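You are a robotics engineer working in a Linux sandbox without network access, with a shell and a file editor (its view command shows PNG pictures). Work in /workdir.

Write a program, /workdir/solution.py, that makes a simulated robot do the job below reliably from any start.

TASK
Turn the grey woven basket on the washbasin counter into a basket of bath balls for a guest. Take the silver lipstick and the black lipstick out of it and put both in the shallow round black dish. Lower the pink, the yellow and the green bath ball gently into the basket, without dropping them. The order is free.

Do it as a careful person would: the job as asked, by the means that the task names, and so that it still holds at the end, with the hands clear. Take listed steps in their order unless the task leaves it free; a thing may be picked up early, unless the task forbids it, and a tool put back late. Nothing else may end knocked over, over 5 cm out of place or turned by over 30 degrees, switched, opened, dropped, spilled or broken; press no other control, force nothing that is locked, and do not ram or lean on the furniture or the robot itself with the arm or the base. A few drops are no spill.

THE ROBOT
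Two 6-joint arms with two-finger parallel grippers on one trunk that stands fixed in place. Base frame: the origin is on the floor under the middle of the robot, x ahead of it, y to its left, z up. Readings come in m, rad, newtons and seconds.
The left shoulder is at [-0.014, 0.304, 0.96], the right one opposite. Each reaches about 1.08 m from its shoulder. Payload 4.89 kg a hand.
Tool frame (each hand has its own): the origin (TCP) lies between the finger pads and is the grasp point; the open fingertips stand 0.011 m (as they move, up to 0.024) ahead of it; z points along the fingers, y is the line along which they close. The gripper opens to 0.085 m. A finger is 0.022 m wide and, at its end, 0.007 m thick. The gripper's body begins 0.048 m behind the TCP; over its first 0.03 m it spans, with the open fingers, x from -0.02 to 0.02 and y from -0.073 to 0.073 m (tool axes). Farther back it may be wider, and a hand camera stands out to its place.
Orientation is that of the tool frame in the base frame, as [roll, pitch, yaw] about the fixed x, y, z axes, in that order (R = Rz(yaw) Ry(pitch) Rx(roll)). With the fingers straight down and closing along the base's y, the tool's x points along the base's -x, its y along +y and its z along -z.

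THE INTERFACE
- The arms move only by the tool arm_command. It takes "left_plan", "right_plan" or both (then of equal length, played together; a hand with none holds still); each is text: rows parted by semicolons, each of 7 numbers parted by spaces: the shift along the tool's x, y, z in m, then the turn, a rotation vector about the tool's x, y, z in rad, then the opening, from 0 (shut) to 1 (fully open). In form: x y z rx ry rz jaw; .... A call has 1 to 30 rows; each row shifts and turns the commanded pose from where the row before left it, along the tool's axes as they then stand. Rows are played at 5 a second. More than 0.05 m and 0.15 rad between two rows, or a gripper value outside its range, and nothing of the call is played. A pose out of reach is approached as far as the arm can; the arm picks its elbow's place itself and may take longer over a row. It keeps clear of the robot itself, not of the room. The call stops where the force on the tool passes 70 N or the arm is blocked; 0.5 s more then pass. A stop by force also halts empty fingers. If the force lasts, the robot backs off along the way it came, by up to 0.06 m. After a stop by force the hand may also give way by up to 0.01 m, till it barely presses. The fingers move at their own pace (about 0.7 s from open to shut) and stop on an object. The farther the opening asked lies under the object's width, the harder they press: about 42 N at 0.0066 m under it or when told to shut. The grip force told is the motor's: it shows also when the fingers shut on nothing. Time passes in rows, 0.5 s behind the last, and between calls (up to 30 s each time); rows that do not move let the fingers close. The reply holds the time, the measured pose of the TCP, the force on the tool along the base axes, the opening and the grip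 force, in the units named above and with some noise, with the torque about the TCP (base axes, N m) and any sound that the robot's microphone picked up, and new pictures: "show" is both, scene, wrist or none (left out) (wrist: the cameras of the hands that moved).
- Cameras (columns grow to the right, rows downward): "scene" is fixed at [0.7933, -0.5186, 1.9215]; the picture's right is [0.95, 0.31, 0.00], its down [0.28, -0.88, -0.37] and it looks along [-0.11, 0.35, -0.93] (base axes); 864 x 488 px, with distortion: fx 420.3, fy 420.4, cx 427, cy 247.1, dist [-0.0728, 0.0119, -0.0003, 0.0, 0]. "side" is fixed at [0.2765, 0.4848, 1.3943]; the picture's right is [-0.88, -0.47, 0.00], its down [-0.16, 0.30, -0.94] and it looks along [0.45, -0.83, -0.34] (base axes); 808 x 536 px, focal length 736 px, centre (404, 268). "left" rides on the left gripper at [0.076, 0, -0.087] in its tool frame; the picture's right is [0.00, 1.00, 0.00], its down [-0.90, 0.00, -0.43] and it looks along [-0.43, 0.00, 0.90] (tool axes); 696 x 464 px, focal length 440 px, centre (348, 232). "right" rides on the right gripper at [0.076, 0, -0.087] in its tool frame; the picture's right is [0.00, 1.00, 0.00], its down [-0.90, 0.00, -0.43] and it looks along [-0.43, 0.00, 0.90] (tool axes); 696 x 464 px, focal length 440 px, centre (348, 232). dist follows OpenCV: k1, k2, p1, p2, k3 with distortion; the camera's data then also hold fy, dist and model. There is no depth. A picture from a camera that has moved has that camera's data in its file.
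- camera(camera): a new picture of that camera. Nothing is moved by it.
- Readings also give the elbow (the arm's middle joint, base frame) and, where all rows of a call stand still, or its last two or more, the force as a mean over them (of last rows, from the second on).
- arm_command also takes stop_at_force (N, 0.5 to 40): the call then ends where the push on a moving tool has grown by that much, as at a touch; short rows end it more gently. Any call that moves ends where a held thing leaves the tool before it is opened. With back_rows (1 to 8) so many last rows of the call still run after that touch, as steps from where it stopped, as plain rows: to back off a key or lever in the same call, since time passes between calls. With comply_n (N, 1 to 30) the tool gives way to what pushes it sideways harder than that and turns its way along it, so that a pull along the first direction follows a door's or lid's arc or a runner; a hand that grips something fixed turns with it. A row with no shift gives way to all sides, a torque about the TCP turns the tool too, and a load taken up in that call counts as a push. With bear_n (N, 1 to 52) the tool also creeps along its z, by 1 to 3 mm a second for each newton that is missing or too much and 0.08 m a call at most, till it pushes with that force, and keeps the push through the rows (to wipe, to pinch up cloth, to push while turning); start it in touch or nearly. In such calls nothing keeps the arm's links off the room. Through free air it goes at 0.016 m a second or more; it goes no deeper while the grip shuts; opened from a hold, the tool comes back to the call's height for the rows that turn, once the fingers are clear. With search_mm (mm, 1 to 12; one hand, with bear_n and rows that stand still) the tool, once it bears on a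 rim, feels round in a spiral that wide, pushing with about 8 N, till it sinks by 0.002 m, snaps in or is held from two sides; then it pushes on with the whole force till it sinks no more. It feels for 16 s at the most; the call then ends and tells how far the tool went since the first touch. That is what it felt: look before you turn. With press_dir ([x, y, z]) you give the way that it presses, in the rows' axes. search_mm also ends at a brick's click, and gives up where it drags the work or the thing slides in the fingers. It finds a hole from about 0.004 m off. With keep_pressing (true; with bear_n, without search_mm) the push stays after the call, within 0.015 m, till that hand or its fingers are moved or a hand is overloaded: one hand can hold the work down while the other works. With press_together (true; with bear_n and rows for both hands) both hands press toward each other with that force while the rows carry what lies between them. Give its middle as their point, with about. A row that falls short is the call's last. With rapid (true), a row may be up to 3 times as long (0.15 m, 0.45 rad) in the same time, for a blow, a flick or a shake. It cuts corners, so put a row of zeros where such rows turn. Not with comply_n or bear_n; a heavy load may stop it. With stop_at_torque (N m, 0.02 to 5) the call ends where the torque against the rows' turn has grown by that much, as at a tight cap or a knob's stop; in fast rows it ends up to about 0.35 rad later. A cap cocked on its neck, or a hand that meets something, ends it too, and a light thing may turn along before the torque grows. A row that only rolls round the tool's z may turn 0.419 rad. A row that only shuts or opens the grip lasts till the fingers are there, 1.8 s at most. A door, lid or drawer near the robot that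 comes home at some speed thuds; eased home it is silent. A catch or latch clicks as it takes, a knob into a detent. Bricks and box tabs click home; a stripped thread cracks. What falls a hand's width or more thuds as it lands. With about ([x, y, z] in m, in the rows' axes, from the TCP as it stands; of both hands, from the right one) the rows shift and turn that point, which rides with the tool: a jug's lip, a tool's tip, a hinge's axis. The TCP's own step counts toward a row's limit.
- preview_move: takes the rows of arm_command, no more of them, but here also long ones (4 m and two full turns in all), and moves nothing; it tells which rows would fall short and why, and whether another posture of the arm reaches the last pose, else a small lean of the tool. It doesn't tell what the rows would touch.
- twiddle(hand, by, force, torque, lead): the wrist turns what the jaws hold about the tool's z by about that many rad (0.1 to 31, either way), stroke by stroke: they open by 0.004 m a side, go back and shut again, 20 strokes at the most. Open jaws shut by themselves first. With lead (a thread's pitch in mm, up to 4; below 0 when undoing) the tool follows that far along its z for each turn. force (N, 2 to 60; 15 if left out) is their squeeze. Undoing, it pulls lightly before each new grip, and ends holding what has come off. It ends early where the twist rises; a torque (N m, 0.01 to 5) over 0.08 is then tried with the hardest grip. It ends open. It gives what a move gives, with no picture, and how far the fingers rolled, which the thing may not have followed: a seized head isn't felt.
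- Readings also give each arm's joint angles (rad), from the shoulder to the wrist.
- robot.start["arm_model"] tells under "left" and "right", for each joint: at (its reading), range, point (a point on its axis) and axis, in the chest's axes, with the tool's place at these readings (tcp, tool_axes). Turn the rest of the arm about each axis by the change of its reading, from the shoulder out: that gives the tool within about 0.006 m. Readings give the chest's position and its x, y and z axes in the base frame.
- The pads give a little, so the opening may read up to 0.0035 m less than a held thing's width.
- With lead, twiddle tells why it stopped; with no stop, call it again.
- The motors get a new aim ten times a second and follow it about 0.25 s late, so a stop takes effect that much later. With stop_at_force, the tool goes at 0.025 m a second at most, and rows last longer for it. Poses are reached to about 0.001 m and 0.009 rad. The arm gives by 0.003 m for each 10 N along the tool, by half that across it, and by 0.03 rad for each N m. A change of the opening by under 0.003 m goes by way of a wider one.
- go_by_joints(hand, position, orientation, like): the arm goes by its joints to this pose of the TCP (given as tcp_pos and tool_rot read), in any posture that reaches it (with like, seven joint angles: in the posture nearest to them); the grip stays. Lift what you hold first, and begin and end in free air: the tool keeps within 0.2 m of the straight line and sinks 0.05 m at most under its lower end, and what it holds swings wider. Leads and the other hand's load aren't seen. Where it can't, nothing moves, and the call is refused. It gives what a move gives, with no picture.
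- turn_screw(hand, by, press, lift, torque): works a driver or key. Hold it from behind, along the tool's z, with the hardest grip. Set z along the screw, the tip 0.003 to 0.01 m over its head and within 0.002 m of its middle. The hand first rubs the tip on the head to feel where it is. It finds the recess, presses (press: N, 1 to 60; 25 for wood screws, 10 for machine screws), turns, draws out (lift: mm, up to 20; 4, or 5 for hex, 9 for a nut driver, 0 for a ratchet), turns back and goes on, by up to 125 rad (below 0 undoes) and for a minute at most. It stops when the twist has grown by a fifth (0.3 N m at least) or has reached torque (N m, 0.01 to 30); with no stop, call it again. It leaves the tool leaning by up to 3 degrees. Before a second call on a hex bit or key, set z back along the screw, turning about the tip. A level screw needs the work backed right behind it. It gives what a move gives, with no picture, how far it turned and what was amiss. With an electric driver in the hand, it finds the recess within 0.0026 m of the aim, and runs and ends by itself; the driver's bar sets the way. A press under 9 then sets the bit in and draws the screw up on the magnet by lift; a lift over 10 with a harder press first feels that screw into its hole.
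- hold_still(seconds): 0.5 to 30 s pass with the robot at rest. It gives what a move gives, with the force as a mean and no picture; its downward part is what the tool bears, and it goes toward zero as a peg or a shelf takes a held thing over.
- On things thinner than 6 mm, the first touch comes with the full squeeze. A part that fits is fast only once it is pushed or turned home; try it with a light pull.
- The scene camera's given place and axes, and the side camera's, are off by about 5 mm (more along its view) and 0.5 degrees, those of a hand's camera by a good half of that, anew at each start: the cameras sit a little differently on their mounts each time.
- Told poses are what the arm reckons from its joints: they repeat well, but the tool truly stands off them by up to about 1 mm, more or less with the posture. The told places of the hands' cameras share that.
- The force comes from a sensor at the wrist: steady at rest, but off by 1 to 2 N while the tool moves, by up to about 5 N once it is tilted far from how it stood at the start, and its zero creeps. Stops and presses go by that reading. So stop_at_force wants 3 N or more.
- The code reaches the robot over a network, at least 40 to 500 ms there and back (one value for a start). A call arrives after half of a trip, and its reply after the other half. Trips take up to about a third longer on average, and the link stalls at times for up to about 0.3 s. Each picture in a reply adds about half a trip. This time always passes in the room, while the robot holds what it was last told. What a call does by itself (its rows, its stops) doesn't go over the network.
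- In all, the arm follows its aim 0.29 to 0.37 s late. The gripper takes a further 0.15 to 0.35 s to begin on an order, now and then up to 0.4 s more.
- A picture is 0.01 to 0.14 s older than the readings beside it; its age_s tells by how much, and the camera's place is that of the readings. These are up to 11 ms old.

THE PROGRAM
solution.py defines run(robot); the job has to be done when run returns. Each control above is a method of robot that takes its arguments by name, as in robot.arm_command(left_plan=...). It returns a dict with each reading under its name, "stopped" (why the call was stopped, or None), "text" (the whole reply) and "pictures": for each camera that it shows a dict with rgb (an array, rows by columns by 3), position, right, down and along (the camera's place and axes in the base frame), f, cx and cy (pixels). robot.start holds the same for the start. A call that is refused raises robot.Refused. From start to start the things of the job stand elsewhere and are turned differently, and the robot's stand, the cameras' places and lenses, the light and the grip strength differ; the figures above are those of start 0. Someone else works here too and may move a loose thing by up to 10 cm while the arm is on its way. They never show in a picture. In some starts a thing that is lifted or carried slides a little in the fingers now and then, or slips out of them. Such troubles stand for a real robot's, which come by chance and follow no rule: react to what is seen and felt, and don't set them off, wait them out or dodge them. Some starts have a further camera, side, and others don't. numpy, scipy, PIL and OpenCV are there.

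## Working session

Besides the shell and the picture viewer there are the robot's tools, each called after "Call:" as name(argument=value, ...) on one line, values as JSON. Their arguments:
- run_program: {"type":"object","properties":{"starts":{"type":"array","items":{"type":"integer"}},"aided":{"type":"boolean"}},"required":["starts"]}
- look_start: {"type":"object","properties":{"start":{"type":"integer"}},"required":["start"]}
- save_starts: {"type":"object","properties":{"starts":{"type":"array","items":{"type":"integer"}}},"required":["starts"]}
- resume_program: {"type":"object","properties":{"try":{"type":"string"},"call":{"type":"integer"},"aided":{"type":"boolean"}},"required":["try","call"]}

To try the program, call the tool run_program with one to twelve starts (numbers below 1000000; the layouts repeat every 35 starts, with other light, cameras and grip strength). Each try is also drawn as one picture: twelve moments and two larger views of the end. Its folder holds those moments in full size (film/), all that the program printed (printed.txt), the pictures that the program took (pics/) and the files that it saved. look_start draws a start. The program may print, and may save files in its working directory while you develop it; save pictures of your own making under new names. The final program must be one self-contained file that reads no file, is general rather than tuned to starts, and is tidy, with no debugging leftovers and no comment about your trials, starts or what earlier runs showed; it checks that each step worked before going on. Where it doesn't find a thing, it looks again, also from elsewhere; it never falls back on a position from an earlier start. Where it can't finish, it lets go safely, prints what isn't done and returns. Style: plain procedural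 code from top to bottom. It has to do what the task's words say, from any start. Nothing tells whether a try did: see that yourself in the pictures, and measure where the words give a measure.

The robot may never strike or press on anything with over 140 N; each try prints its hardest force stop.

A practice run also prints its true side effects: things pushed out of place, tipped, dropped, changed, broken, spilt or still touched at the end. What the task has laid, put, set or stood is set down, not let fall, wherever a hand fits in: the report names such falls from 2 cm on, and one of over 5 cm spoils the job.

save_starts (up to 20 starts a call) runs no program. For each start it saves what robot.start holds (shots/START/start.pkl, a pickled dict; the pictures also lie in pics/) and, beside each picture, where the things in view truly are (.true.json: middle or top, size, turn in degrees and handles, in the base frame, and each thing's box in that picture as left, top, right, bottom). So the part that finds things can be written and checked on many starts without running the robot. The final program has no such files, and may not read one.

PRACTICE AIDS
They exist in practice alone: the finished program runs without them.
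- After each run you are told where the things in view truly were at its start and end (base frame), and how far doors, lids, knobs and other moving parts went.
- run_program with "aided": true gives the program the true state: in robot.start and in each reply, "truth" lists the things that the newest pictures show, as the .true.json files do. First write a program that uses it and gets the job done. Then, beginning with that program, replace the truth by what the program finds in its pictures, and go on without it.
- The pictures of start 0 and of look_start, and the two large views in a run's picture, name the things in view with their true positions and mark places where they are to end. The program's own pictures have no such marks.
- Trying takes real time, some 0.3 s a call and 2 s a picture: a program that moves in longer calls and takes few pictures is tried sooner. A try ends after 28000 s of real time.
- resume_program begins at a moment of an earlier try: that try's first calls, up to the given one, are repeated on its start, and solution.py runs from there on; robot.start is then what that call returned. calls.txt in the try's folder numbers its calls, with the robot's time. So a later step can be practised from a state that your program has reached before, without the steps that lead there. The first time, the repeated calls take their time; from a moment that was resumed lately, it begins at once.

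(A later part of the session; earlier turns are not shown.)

Call:
run_program(starts=[14001,14011,14020,14028,14033,14018,14021,14022,14023,14024,14025,14027])

```text
start 14001: the program ran to its end; ended at 330 s after 142 calls; force stops 0; side effects: none; picture: runs/041_start14001/film.png
truly, at the start (base frame, m): ring dish middle [0.92, -0.437, 0.912], turned -135.0 degrees; bath fizzer middle [0.745, -0.102, 0.874], turned -93.0 degrees; woven basket middle [0.794, -0.299, 0.894], turned -122.0 degrees; bath fizzer middle [0.694, -0.165, 0.874], turned -135.0 degrees; bath fizzer middle [0.686, -0.247, 0.874], turned -135.0 degrees; basin tap lever middle [0.707, -0.698, 0.953], turned to -0.0 degrees (shut 0.0, open 25.0)
truly, at the end (base frame, m): lipstick middle [0.931, -0.421, 0.888], turned -115.0 degrees; ring dish middle [0.92, -0.437, 0.912], turned -135.0 degrees; lipstick middle [0.896, -0.427, 0.888], turned -4.0 degrees; bath fizzer middle [0.808, -0.322, 0.886], turned -176.0 degrees; woven basket middle [0.791, -0.298, 0.894], turned -123.0 degrees; bath fizzer middle [0.752, -0.31, 0.878], turned -135.0 degrees; bath fizzer middle [0.789, -0.272, 0.878], turned -86.0 degrees; basin tap lever middle [0.707, -0.698, 0.953], turned to -0.0 degrees (shut 0.0, open 25.0)
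truly, parts that move: basin tap lever turns from 0 (shut) to 25 (open) degrees: -0 at the start, -0 to -0 on the way, -0 at the end; spray trigger turns from 0 (shut) to 22 (open) degrees: -0 at the start, -0 to -0 on the way, -0 at the end; soap dispenser pump slides from 0 (shut) to 14 (open) mm: -0 at the start, -0 to -0 on the way, -0 at the end; first aid tin lid turns from 0 (shut) to 100 (open) degrees: -0 at the start, -0 to -0 on the way, -0 at the end
Setback: the grip missed
Done: the lipsticks are in the dish, the balls in the basket.

start 14011: the program ran to its end; ended at 282 s after 143 calls; force stops 0; side effects: none; picture: runs/041_start14011/film.png
truly, at the start (base frame, m): lipstick middle [0.808, -0.287, 0.887], turned 39.0 degrees; ring dish middle [0.92, -0.437, 0.912], turned -135.0 degrees; lipstick middle [0.855, -0.311, 0.887], turned 39.0 degrees; bath fizzer middle [0.742, -0.105, 0.874], turned 143.0 degrees; woven basket middle [0.809, -0.314, 0.894], turned 29.0 degrees; bath fizzer middle [0.683, -0.158, 0.874], turned -147.0 degrees; bath fizzer middle [0.665, -0.262, 0.874], turned -125.0 degrees; room spray bottle middle [0.839, -0.086, 1.179], turned 155.0 degrees; spray trigger middle [0.851, -0.061, 1.238], turned to -0.0 degrees (shut 0.0, open 22.0); basin tap lever middle [0.707, -0.698, 0.953], turned to -0.0 degrees (shut 0.0, open 25.0); scent refill box middle [0.879, -0.132, 1.169], turned -129.0 degrees; basin tap heat collar middle [0.72, -0.711, 0.936], turned to 0.0 degrees (shut 45.0, open -45.0); lipstick cap middle [0.808, -0.287, 0.904], turned 39.0 degrees; soap dispenser pump middle [0.907, -0.566, 1.029], slid to -0.0 (shut 0.0, open 0.014)
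truly, at the end (base frame, m): lipstick middle [0.902, -0.439, 0.888], turned -118.0 degrees; ring dish middle [0.92, -0.437, 0.912], turned -135.0 degrees; lipstick middle [0.941, -0.426, 0.888], turned -11.0 degrees; bath fizzer middle [0.818, -0.279, 0.878], turned 16.0 degrees; woven basket middle [0.81, -0.312, 0.894], turned 29.0 degrees; bath fizzer middle [0.851, -0.318, 0.878], turned -172.0 degrees; bath fizzer middle [0.799, -0.334, 0.878], turned -132.0 degrees; room spray bottle middle [0.839, -0.086, 1.179], turned 155.0 degrees; spray trigger middle [0.851, -0.061, 1.238], turned to -0.0 degrees (shut 0.0, open 22.0); basin tap lever middle [0.707, -0.698, 0.953], turned to -0.0 degrees (shut 0.0, open 25.0); scent refill box middle [0.879, -0.132, 1.169], turned -129.0 degrees; basin tap heat collar middle [0.72, -0.711, 0.936], turned to 0.0 degrees (shut 45.0, open -45.0); soap dispenser pump middle [0.907, -0.566, 1.029], slid to -0.0 (shut 0.0, open 0.014)
truly, parts that move: spray trigger turns from 0 (shut) to 22 (open) degrees: -0 at the start, -0 to -0 on the way, -0 at the end; basin tap lever turns from 0 (shut) to 25 (open) degrees: -0 at the start, -0 to -0 on the way, -0 at the end; basin tap heat collar turns from 45 (shut) to -45 (open) degrees: 0 at the start, 0 to 0 on the way, 0 at the end; soap dispenser pump slides from 0 (shut) to 14 (open) mm: -0 at the start, -0 to -0 on the way, -0 at the end; first aid tin lid turns from 0 (shut) to 100 (open) degrees: -0 at the start, -0 to -0 on the way, -0 at the end
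Setback: the ball could not be lowered nearer than 23 mm to the basket's floor
Done: the lipsticks are in the dish, the balls in the basket.

start 14020: the program ran to its end; ended at 264 s after 132 calls; force stops 0; side effects: none; picture: runs/041_start14020/film.png
truly, at the start (base frame, m): ring dish middle [0.92, -0.437, 0.912], turned -135.0 degrees; lipstick middle [0.867, -0.323, 0.887], turned 59.0 degrees; bath fizzer middle [0.804, -0.155, 0.874], turned 74.0 degrees; woven basket middle [0.825, -0.342, 0.894], turned 49.0 degrees; bath fizzer middle [0.66, -0.187, 0.874], turned 39.0 degrees; bath fizzer middle [0.733, -0.29, 0.874], turned 33.0 degrees
truly, at the end (base frame, m): lipstick middle [0.902, -0.438, 0.888], turned -106.0 degrees; ring dish middle [0.92, -0.437, 0.912], turned -135.0 degrees; lipstick middle [0.942, -0.428, 0.888], turned -6.0 degrees; bath fizzer middle [0.819, -0.313, 0.887], turned 158.0 degrees; woven basket middle [0.828, -0.341, 0.894], turned 49.0 degrees; bath fizzer middle [0.869, -0.332, 0.878], turned 30.0 degrees; bath fizzer middle [0.826, -0.368, 0.878], turned 88.0 degrees
truly, parts that move: spray trigger turns from 0 (shut) to 22 (open) degrees: -0 at the start, -0 to -0 on the way, -0 at the end; soap dispenser pump slides from 0 (shut) to 14 (open) mm: -0 at the start, -0 to -0 on the way, -0 at the end; left vanity door turns from 0 (shut) to 88 (open) degrees: 0 at the start, 0 to 0 on the way, 0 at the end
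Done: the lipsticks are in the dish, the balls in the basket.

start 14028: the program ran to its end; ended at 488 s after 248 calls; force stops 0; side effects: none; picture: runs/041_start14028/film.png
truly, at the start (base frame, m): lipstick middle [0.824, 0.248, 0.887], turned -80.0 degrees; ring dish middle [0.96, 0.241, 0.912], turned -90.0 degrees; bath fizzer middle [0.634, 0.364, 0.874], turned -73.0 degrees; woven basket middle [0.8, 0.26, 0.894], turned -90.0 degrees; bath fizzer middle [0.668, 0.28, 0.874], turned -80.0 degrees; bath fizzer middle [0.689, 0.184, 0.874], turned -16.0 degrees; spray trigger middle [0.645, 0.458, 1.238], turned to -0.0 degrees (shut 0.0, open 22.0); room spray bottle middle [0.654, 0.433, 1.179], turned -160.0 degrees; green purge knob middle [0.589, 0.656, 1.352], turned to 0.0 degrees (shut 0.0, open 90.0); heater stop valve middle [0.638, 0.621, 1.378], turned to 90.0 degrees (shut 0.0, open 90.0); scent refill box middle [0.715, 0.428, 1.169], turned -84.0 degrees; candle glass middle [0.648, 0.558, 1.117], turned -90.0 degrees; first aid tin lid middle [0.612, 0.668, 1.155], turned to -0.0 degrees (shut 0.0, open 100.0); first aid tin middle [0.612, 0.668, 1.111], turned -90.0 degrees
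truly, at the end (base frame, m): lipstick middle [0.939, 0.223, 0.888], turned -84.0 degrees; ring dish middle [0.96, 0.241, 0.912], turned -90.0 degrees; lipstick middle [0.949, 0.259, 0.888], turned -130.0 degrees; bath fizzer middle [0.802, 0.229, 0.878], turned -112.0 degrees; woven basket middle [0.802, 0.259, 0.894], turned -89.0 degrees; bath fizzer middle [0.827, 0.287, 0.878], turned -85.0 degrees; bath fizzer middle [0.778, 0.291, 0.878], turned 33.0 degrees; spray trigger middle [0.645, 0.458, 1.238], turned to -0.0 degrees (shut 0.0, open 22.0); room spray bottle middle [0.654, 0.433, 1.179], turned -160.0 degrees; green purge knob middle [0.589, 0.656, 1.352], turned to 0.0 degrees (shut 0.0, open 90.0); heater stop valve middle [0.638, 0.621, 1.378], turned to 90.0 degrees (shut 0.0, open 90.0); scent refill box middle [0.715, 0.428, 1.169], turned -84.0 degrees; candle glass middle [0.648, 0.558, 1.117], turned -90.0 degrees; first aid tin lid middle [0.612, 0.668, 1.155], turned to -0.0 degrees (shut 0.0, open 100.0); first aid tin middle [0.612, 0.668, 1.111], turned -90.0 degrees
truly, parts that move: spray trigger turns from 0 (shut) to 22 (open) degrees: -0 at the start, -0 to -0 on the way, -0 at the end; green purge knob turns from 0 (shut) to 90 (open) degrees: 0 at the start, 0 to 0 on the way, 0 at the end; heater stop valve turns from 0 (shut) to 90 (open) degrees: 90 at the start, 90 to 90 on the way, 90 at the end; first aid tin lid turns from 0 (shut) to 100 (open) degrees: -0 at the start, -0 to -0 on the way, -0 at the end; soap dispenser pump slides from 0 (shut) to 14 (open) mm: -0 at the start, -0 to -0 on the way, -0 at the end
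Setback: no clear pose to take a bath ball
Done: the lipsticks are in the dish, the balls in the basket.

start 14033: the program ran to its end; ended at 405 s after 192 calls; force stops 0; side effects: none; picture: runs/041_start14033/film.png
truly, at the start (base frame, m): lipstick middle [0.864, 0.023, 0.887], turned 27.0 degrees; ring dish middle [1.01, -0.009, 0.912], turned -90.0 degrees; lipstick middle [0.906, -0.01, 0.887], turned 27.0 degrees; bath fizzer middle [0.667, 0.116, 0.874], turned 59.0 degrees; woven basket middle [0.86, -0.003, 0.894], turned 17.0 degrees; bath fizzer middle [0.669, 0.029, 0.874], turned -9.0 degrees; bath fizzer middle [0.677, -0.041, 0.874], turned 88.0 degrees; spray trigger middle [0.695, 0.208, 1.238], turned to -0.0 degrees (shut 0.0, open 22.0); room spray bottle middle [0.704, 0.183, 1.179], turned -160.0 degrees; first aid tin lid middle [0.662, 0.418, 1.155], turned to -0.0 degrees (shut 0.0, open 100.0); candle glass middle [0.698, 0.308, 1.117], turned -90.0 degrees; scent refill box middle [0.765, 0.178, 1.169], turned -84.0 degrees; first aid tin middle [0.662, 0.418, 1.111], turned -90.0 degrees
truly, at the end (base frame, m): lipstick middle [0.992, -0.019, 0.888], turned -25.0 degrees; ring dish middle [1.01, -0.009, 0.912], turned -90.0 degrees; lipstick middle [1.002, 0.013, 0.888], turned -35.0 degrees; bath fizzer middle [0.872, 0.027, 0.878], turned -58.0 degrees; woven basket middle [0.86, -0.001, 0.894], turned 17.0 degrees; bath fizzer middle [0.835, -0.035, 0.878], turned -5.0 degrees; bath fizzer middle [0.821, 0.013, 0.878], turned 104.0 degrees; spray trigger middle [0.695, 0.208, 1.238], turned to -0.0 degrees (shut 0.0, open 22.0); room spray bottle middle [0.704, 0.183, 1.179], turned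 -160.0 degrees; first aid tin lid middle [0.662, 0.418, 1.155], turned to -0.0 degrees (shut 0.0, open 100.0); candle glass middle [0.698, 0.308, 1.117], turned -90.0 degrees; scent refill box middle [0.765, 0.178, 1.169], turned -84.0 degrees; first aid tin middle [0.662, 0.418, 1.111], turned -90.0 degrees
truly, parts that move: spray trigger turns from 0 (shut) to 22 (open) degrees: -0 at the start, -0 to -0 on the way, -0 at the end; first aid tin lid turns from 0 (shut) to 100 (open) degrees: -0 at the start, -0 to -0 on the way, -0 at the end; soap dispenser pump slides from 0 (shut) to 14 (open) mm: -0 at the start, -0 to -0 on the way, -0 at the end
Done: the lipsticks are in the dish, the balls in the basket.

start 14018: the program ran to its end; ended at 290 s after 142 calls; force stops 0; side effects: none; picture: runs/041_start14018/film.png
truly, at the start (base frame, m): lipstick middle [0.829, -0.336, 0.887], turned -125.0 degrees; ring dish middle [0.92, -0.437, 0.912], turned -135.0 degrees; bath fizzer middle [0.745, -0.109, 0.874], turned -85.0 degrees; woven basket middle [0.82, -0.311, 0.894], turned -135.0 degrees; bath fizzer middle [0.681, -0.201, 0.874], turned -31.0 degrees; bath fizzer middle [0.726, -0.257, 0.874], turned -139.0 degrees; basin tap lever middle [0.707, -0.698, 0.953], turned to -0.0 degrees (shut 0.0, open 25.0); basin tap heat collar middle [0.72, -0.711, 0.936], turned to 0.0 degrees (shut 45.0, open -45.0); worn soap middle [0.782, -0.619, 0.883], turned -123.0 degrees; soap dispenser pump middle [0.907, -0.566, 1.029], slid to -0.0 (shut 0.0, open 0.014)
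truly, at the end (base frame, m): lipstick middle [0.903, -0.427, 0.888], turned -125.0 degrees; ring dish middle [0.92, -0.437, 0.912], turned -135.0 degrees; lipstick middle [0.941, -0.427, 0.888], turned -20.0 degrees; bath fizzer middle [0.817, -0.277, 0.878], turned -162.0 degrees; woven basket middle [0.821, -0.307, 0.894], turned -134.0 degrees; bath fizzer middle [0.862, -0.301, 0.878], turned -28.0 degrees; bath fizzer middle [0.821, -0.33, 0.878], turned 127.0 degrees; basin tap lever middle [0.707, -0.698, 0.953], turned to -0.0 degrees (shut 0.0, open 25.0); basin tap heat collar middle [0.72, -0.711, 0.936], turned to 0.0 degrees (shut 45.0, open -45.0); worn soap middle [0.782, -0.619, 0.883], turned -123.0 degrees; soap dispenser pump middle [0.907, -0.566, 1.029], slid to -0.0 (shut 0.0, open 0.014)
truly, parts that move: basin tap lever turns from 0 (shut) to 25 (open) degrees: -0 at the start, -0 to -0 on the way, -0 at the end; basin tap heat collar turns from 45 (shut) to -45 (open) degrees: 0 at the start, 0 to 0 on the way, 0 at the end; soap dispenser pump slides from 0 (shut) to 14 (open) mm: -0 at the start, -0 to -0 on the way, -0 at the end; spray trigger turns from 0 (shut) to 22 (open) degrees: -0 at the start, -0 to -0 on the way, -0 at the end; first aid tin lid turns from 0 (shut) to 100 (open) degrees: -0 at the start, -0 to -0 on the way, -0 at the end
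Setback: the grip missed
Done: the lipsticks are in the dish, the balls in the basket.

start 14021: the program ran to its end; ended at 271 s after 138 calls; force stops 0; side effects: none; picture: runs/041_start14021/film.png
truly, at the start (base frame, m): lipstick middle [0.572, -0.555, 0.887], turned 152.0 degrees; ring dish middle [0.708, -0.649, 0.912], turned -135.0 degrees; bath fizzer middle [0.585, -0.375, 0.874], turned -140.0 degrees; woven basket middle [0.596, -0.544, 0.894], turned 142.0 degrees; bath fizzer middle [0.539, -0.303, 0.874], turned 38.0 degrees; bath fizzer middle [0.474, -0.46, 0.874], turned -135.0 degrees; room spray bottle middle [0.627, -0.298, 1.179], turned 155.0 degrees; scent refill box middle [0.667, -0.344, 1.169], turned -129.0 degrees; spray trigger middle [0.638, -0.273, 1.238], turned to -0.0 degrees (shut 0.0, open 22.0); candle glass middle [0.711, -0.205, 1.117], turned -135.0 degrees; green purge knob middle [0.739, -0.094, 1.352], turned to 0.0 degrees (shut 0.0, open 90.0); first aid tin lid middle [0.764, -0.102, 1.155], turned to -0.0 degrees (shut 0.0, open 100.0); lipstick cap middle [0.575, -0.502, 0.904], turned 152.0 degrees; first aid tin middle [0.764, -0.102, 1.111], turned -135.0 degrees; lipstick cap middle [0.572, -0.555, 0.904], turned 152.0 degrees; heater stop valve middle [0.749, -0.153, 1.378], turned to 90.0 degrees (shut 0.0, open 90.0)
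truly, at the end (base frame, m): lipstick middle [0.691, -0.638, 0.888], turned -165.0 degrees; ring dish middle [0.708, -0.649, 0.912], turned -135.0 degrees; lipstick middle [0.726, -0.64, 0.888], turned -5.0 degrees; bath fizzer middle [0.593, -0.519, 0.878], turned 1.0 degrees; woven basket middle [0.595, -0.546, 0.894], turned 142.0 degrees; bath fizzer middle [0.591, -0.573, 0.878], turned 34.0 degrees; bath fizzer middle [0.636, -0.548, 0.878], turned -85.0 degrees; room spray bottle middle [0.627, -0.298, 1.179], turned 155.0 degrees; scent refill box middle [0.667, -0.344, 1.169], turned -129.0 degrees; spray trigger middle [0.638, -0.273, 1.238], turned to -0.0 degrees (shut 0.0, open 22.0); candle glass middle [0.711, -0.205, 1.117], turned -135.0 degrees; green purge knob middle [0.739, -0.094, 1.352], turned to 0.0 degrees (shut 0.0, open 90.0); first aid tin lid middle [0.764, -0.102, 1.155], turned to -0.0 degrees (shut 0.0, open 100.0); first aid tin middle [0.764, -0.102, 1.111], turned -135.0 degrees; heater stop valve middle [0.749, -0.153, 1.378], turned to 90.0 degrees (shut 0.0, open 90.0)
truly, parts that move: spray trigger turns from 0 (shut) to 22 (open) degrees: -0 at the start, -0 to -0 on the way, -0 at the end; green purge knob turns from 0 (shut) to 90 (open) degrees: 0 at the start, 0 to 0 on the way, 0 at the end; first aid tin lid turns from 0 (shut) to 100 (open) degrees: -0 at the start, -0 to -0 on the way, -0 at the end; heater stop valve turns from 0 (shut) to 90 (open) degrees: 90 at the start, 90 to 90 on the way, 90 at the end; soap dispenser pump slides from 0 (shut) to 14 (open) mm: -0 at the start, -0 to -0 on the way, -0 at the end
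Done: the lipsticks are in the dish, the balls in the basket.

start 14022: the program ran to its end; ended at 274 s after 131 calls; force stops 0; side effects: none; picture: runs/041_start14022/film.png
truly, at the start (base frame, m): lipstick middle [0.793, -0.372, 0.887], turned -125.0 degrees; ring dish middle [0.885, -0.473, 0.912], turned -135.0 degrees; lipstick middle [0.741, -0.362, 0.887], turned -125.0 degrees; bath fizzer middle [0.757, -0.23, 0.874], turned -27.0 degrees; woven basket middle [0.785, -0.346, 0.894], turned -135.0 degrees; bath fizzer middle [0.672, -0.195, 0.874], turned -46.0 degrees; bath fizzer middle [0.611, -0.252, 0.874], turned -27.0 degrees; room spray bottle middle [0.804, -0.121, 1.179], turned 155.0 degrees; spray trigger middle [0.815, -0.096, 1.238], turned to -0.0 degrees (shut 0.0, open 22.0); scent refill box middle [0.844, -0.167, 1.169], turned -129.0 degrees; candle glass middle [0.888, -0.028, 1.117], turned -135.0 degrees; basin tap lever middle [0.671, -0.733, 0.953], turned to -0.0 degrees (shut 0.0, open 25.0)
truly, at the end (base frame, m): lipstick middle [0.865, -0.474, 0.888], turned -126.0 degrees; ring dish middle [0.885, -0.473, 0.912], turned -135.0 degrees; lipstick middle [0.88, -0.445, 0.888], turned 100.0 degrees; bath fizzer middle [0.813, -0.351, 0.878], turned 19.0 degrees; woven basket middle [0.785, -0.347, 0.894], turned -135.0 degrees; bath fizzer middle [0.762, -0.348, 0.878], turned 8.0 degrees; bath fizzer middle [0.792, -0.305, 0.878], turned -17.0 degrees; room spray bottle middle [0.804, -0.121, 1.179], turned 155.0 degrees; spray trigger middle [0.815, -0.096, 1.238], turned to -0.0 degrees (shut 0.0, open 22.0); scent refill box middle [0.844, -0.167, 1.169], turned -129.0 degrees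; candle glass middle [0.888, -0.028, 1.117], turned -135.0 degrees; basin tap lever middle [0.671, -0.733, 0.953], turned to -0.0 degrees (shut 0.0, open 25.0)
truly, parts that move: spray trigger turns from 0 (shut) to 22 (open) degrees: -0 at the start, -0 to -0 on the way, -0 at the end; basin tap lever turns from 0 (shut) to 25 (open) degrees: -0 at the start, -0 to -0 on the way, -0 at the end; soap dispenser pump slides from 0 (shut) to 14 (open) mm: -0 at the start, -0 to -0 on the way, -0 at the end
Done: the lipsticks are in the dish, the balls in the basket.

start 14023: the program ran to its end; ended at 331 s after 157 calls; force stops 0; side effects: none; picture: runs/041_start14023/film.png
truly, at the start (base frame, m): ring dish middle [0.88, -0.418, 0.912], turned -113.0 degrees; bath fizzer middle [0.771, -0.117, 0.874], turned 108.0 degrees; woven basket middle [0.808, -0.275, 0.894], turned -141.0 degrees; bath fizzer middle [0.714, -0.177, 0.874], turned -135.0 degrees; bath fizzer middle [0.686, -0.247, 0.874], turned -135.0 degrees
truly, at the end (base frame, m): lipstick middle [0.889, -0.398, 0.888], turned -133.0 degrees; ring dish middle [0.88, -0.418, 0.912], turned -113.0 degrees; lipstick middle [0.86, -0.419, 0.888], turned -118.0 degrees; bath fizzer middle [0.772, -0.281, 0.878], turned 3.0 degrees; woven basket middle [0.801, -0.288, 0.894], turned -143.0 degrees; bath fizzer middle [0.79, -0.329, 0.878], turned -130.0 degrees; bath fizzer middle [0.839, -0.29, 0.878], turned -131.0 degrees
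truly, parts that move: spray trigger turns from 0 (shut) to 22 (open) degrees: -0 at the start, -0 to -0 on the way, -0 at the end; soap dispenser pump slides from 0 (shut) to 14 (open) mm: -0 at the start, -0 to -0 on the way, -0 at the end; first aid tin lid turns from 0 (shut) to 100 (open) degrees: -0 at the start, -0 to -0 on the way, -0 at the end
Done: the lipsticks are in the dish, the balls in the basket.

start 14024: the program ran to its end; ended at 316 s after 143 calls; force stops 0; side effects: none; picture: runs/041_start14024/film.png
truly, at the start (base frame, m): lipstick middle [0.787, -0.349, 0.887], turned 160.0 degrees; ring dish middle [0.92, -0.437, 0.912], turned -135.0 degrees; bath fizzer middle [0.814, -0.162, 0.874], turned 135.0 degrees; woven basket middle [0.81, -0.334, 0.894], turned 150.0 degrees; bath fizzer middle [0.724, -0.136, 0.874], turned 69.0 degrees; bath fizzer middle [0.69, -0.26, 0.874], turned 111.0 degrees; basin tap lever middle [0.707, -0.698, 0.953], turned to -0.0 degrees (shut 0.0, open 25.0)
truly, at the end (base frame, m): lipstick middle [0.9, -0.437, 0.888], turned -175.0 degrees; ring dish middle [0.92, -0.437, 0.912], turned -135.0 degrees; lipstick middle [0.932, -0.419, 0.888], turned 1.0 degrees; bath fizzer middle [0.836, -0.322, 0.888], turned 139.0 degrees; woven basket middle [0.808, -0.335, 0.894], turned 150.0 degrees; bath fizzer middle [0.782, -0.336, 0.878], turned -93.0 degrees; bath fizzer middle [0.821, -0.372, 0.878], turned 133.0 degrees; basin tap lever middle [0.707, -0.698, 0.953], turned to -0.0 degrees (shut 0.0, open 25.0)
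truly, parts that move: basin tap lever turns from 0 (shut) to 25 (open) degrees: -0 at the start, -0 to -0 on the way, -0 at the end; spray trigger turns from 0 (shut) to 22 (open) degrees: -0 at the start, -0 to -0 on the way, -0 at the end; soap dispenser pump slides from 0 (shut) to 14 (open) mm: -0 at the start, -0 to -0 on the way, -0 at the end; first aid tin lid turns from 0 (shut) to 100 (open) degrees: -0 at the start, -0 to -0 on the way, -0 at the end
Done: the lipsticks are in the dish, the balls in the basket.

start 14025: the program ran to its end; ended at 263 s after 132 calls; force stops 0; side effects: none; picture: runs/041_start14025/film.png
truly, at the start (base frame, m): lipstick middle [0.829, -0.29, 0.887], turned -34.0 degrees; ring dish middle [0.92, -0.437, 0.912], turned -135.0 degrees; lipstick middle [0.82, -0.343, 0.887], turned -34.0 degrees; bath fizzer middle [0.778, -0.141, 0.874], turned -135.0 degrees; woven basket middle [0.804, -0.299, 0.894], turned -44.0 degrees; bath fizzer middle [0.741, -0.204, 0.874], turned -59.0 degrees; bath fizzer middle [0.665, -0.264, 0.874], turned 12.0 degrees; basin tap lever middle [0.707, -0.698, 0.953], turned to -0.0 degrees (shut 0.0, open 25.0); basin tap heat collar middle [0.72, -0.711, 0.936], turned to 0.0 degrees (shut 45.0, open -45.0); soap dispenser pump middle [0.907, -0.566, 1.029], slid to -0.0 (shut 0.0, open 0.014); worn soap middle [0.782, -0.619, 0.883], turned -123.0 degrees
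truly, at the end (base frame, m): lipstick middle [0.904, -0.427, 0.888], turned -117.0 degrees; ring dish middle [0.92, -0.437, 0.912], turned -135.0 degrees; lipstick middle [0.938, -0.425, 0.888], turned -20.0 degrees; bath fizzer middle [0.811, -0.269, 0.887], turned -139.0 degrees; woven basket middle [0.803, -0.299, 0.894], turned -44.0 degrees; bath fizzer middle [0.807, -0.322, 0.878], turned -170.0 degrees; bath fizzer middle [0.762, -0.294, 0.878], turned 38.0 degrees; basin tap lever middle [0.707, -0.698, 0.953], turned to -0.0 degrees (shut 0.0, open 25.0); basin tap heat collar middle [0.72, -0.711, 0.936], turned to 0.0 degrees (shut 45.0, open -45.0); soap dispenser pump middle [0.907, -0.566, 1.029], slid to -0.0 (shut 0.0, open 0.014); worn soap middle [0.782, -0.619, 0.883], turned -123.0 degrees
truly, parts that move: basin tap lever turns from 0 (shut) to 25 (open) degrees: -0 at the start, -0 to -0 on the way, -0 at the end; basin tap heat collar turns from 45 (shut) to -45 (open) degrees: 0 at the start, 0 to 0 on the way, 0 at the end; soap dispenser pump slides from 0 (shut) to 14 (open) mm: -0 at the start, -0 to -0 on the way, -0 at the end; spray trigger turns from 0 (shut) to 22 (open) degrees: -0 at the start, -0 to -0 on the way, -0 at the end
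Done: the lipsticks are in the dish, the balls in the basket.

start 14027: the program ran to its end; ended at 258 s after 134 calls; force stops 0; side effects: none; picture: runs/041_start14027/film.png
truly, at the start (base frame, m): lipstick middle [0.817, -0.363, 0.887], turned -131.0 degrees; ring dish middle [0.905, -0.456, 0.912], turned -26.0 degrees; lipstick middle [0.766, -0.348, 0.887], turned -131.0 degrees; bath fizzer middle [0.82, -0.165, 0.874], turned -89.0 degrees; woven basket middle [0.811, -0.337, 0.894], turned -141.0 degrees; bath fizzer middle [0.763, -0.231, 0.874], turned -118.0 degrees; bath fizzer middle [0.67, -0.24, 0.874], turned -53.0 degrees; basin tap lever middle [0.742, -0.733, 0.953], turned to -0.0 degrees (shut 0.0, open 25.0)
truly, at the end (base frame, m): lipstick middle [0.907, -0.435, 0.888], turned 176.0 degrees; ring dish middle [0.905, -0.456, 0.912], turned -26.0 degrees; lipstick middle [0.89, -0.47, 0.888], turned -129.0 degrees; bath fizzer middle [0.807, -0.307, 0.887], turned -19.0 degrees; woven basket middle [0.814, -0.337, 0.894], turned -141.0 degrees; bath fizzer middle [0.808, -0.363, 0.878], turned -155.0 degrees; bath fizzer middle [0.856, -0.336, 0.878], turned -15.0 degrees; basin tap lever middle [0.742, -0.733, 0.953], turned to -0.0 degrees (shut 0.0, open 25.0)
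truly, parts that move: basin tap lever turns from 0 (shut) to 25 (open) degrees: -0 at the start, -0 to -0 on the way, -0 at the end; spray trigger turns from 0 (shut) to 22 (open) degrees: -0 at the start, -0 to -0 on the way, -0 at the end; soap dispenser pump slides from 0 (shut) to 14 (open) mm: -0 at the start, -0 to -0 on the way, -0 at the end; left vanity door turns from 0 (shut) to 88 (open) degrees: 0 at the start, 0 to 0 on the way, 0 at the end
Done: the lipsticks are in the dish, the balls in the basket.
```

```bash
cd /workdir; cat pv.py; for r in 14001 14018 14011; do echo $r; ls runs/041_start$r/pics | grep png | tr '\n' ' '; echo; grep -n hold_still runs/041_start$r/calls.txt; awk '/camera/{n++} /hold_still/{print "cameras before:", n}' runs/041_start$r/calls.txt; done
```

```text
"""pv.py RUN scale cols name.. : sheet of a run's own pictures -> v/pv.png"""
import sys,cv2,numpy as np,glob
run,scale,cols=sys.argv[1],float(sys.argv[2]),int(sys.argv[3]); ims=[]
for n in sys.argv[4:]:
    f=sorted(glob.glob(f'runs/{run}/pics/*[tf].png'))[int(n)] if n.startswith('-') else glob.glob(f'runs/{run}/pics/{int(n):03d}_*.png')[0]
    im=cv2.imread(f); im=(255*(im/255)**.75).astype(np.uint8); im=cv2.resize(im,(int(696*scale),int(464*scale)),interpolation=cv2.INTER_AREA); cv2.putText(im,f.split('/')[-1][:-4],(4,16),0,.55,(0,255,255),2); ims.append(im)
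while len(ims)%cols: ims.append(0*ims[0])
cv2.imwrite('v/pv.png',np.vstack([np.hstack(ims[i:i+cols]) for i in range(0,len(ims),cols)]))
14001
000_left.png 000_right.png 000_scene.png 000_side.png 001_scene.png 004_right.png 006_right.png 011_right.png 021_right.png 025_right.png 032_right.png 036_right.png 047_right.png 051_right.png 057_right.png 061_right.png 072_right.png 083_right.png 086_right.png 097_right.png 100_right.png 110_right.png 114_right.png 126_right.png 128_right.png 139_right.png 148_right.png 152_right.png 162_right.png 172_right.png 175_right.png 
95:95 215.6 s hold_still
cameras before: 19
14018
000_left.png 000_right.png 000_scene.png 000_side.png 001_scene.png 004_right.png 006_right.png 011_right.png 021_right.png 025_right.png 031_right.png 035_right.png 046_right.png 050_right.png 056_right.png 060_right.png 071_right.png 082_right.png 085_right.png 096_right.png 099_right.png 109_right.png 113_right.png 125_right.png 127_right.png 138_right.png 147_right.png 151_right.png 161_right.png 171_right.png 174_right.png 
95:95 186.4 s hold_still
cameras before: 19
14011
000_left.png 000_right.png 000_scene.png 000_side.png 001_scene.png 004_right.png 006_right.png 009_right.png 013_right.png 024_right.png 028_right.png 034_right.png 038_right.png 049_right.png 053_right.png 059_right.png 063_right.png 074_right.png 084_right.png 088_right.png 100_right.png 102_right.png 113_right.png 117_right.png 127_right.png 137_right.png 140_right.png 150_right.png 161_right.png 163_right.png 173_right.png 175_right.png 
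125:125 245.6 s hold_still
cameras before: 24
```

```bash
cd /workdir && python pv.py 041_start14001 0.5 4 110 114 126 172 && cp v/pv.png v/a.png && python pv.py 041_start14018 0.5 4 109 113 125 171 && cp v/pv.png v/b.png && python pv.py 041_start14011 0.5 4 140 150 161 173 && python -c "
import cv2,numpy as np
cv2.imwrite('v/pv.png',np.vstack([cv2.imread('v/a.png'),cv2.imread('v/b.png'),cv2.imread('v/pv.png')]))"
```

```text
(no output)
```

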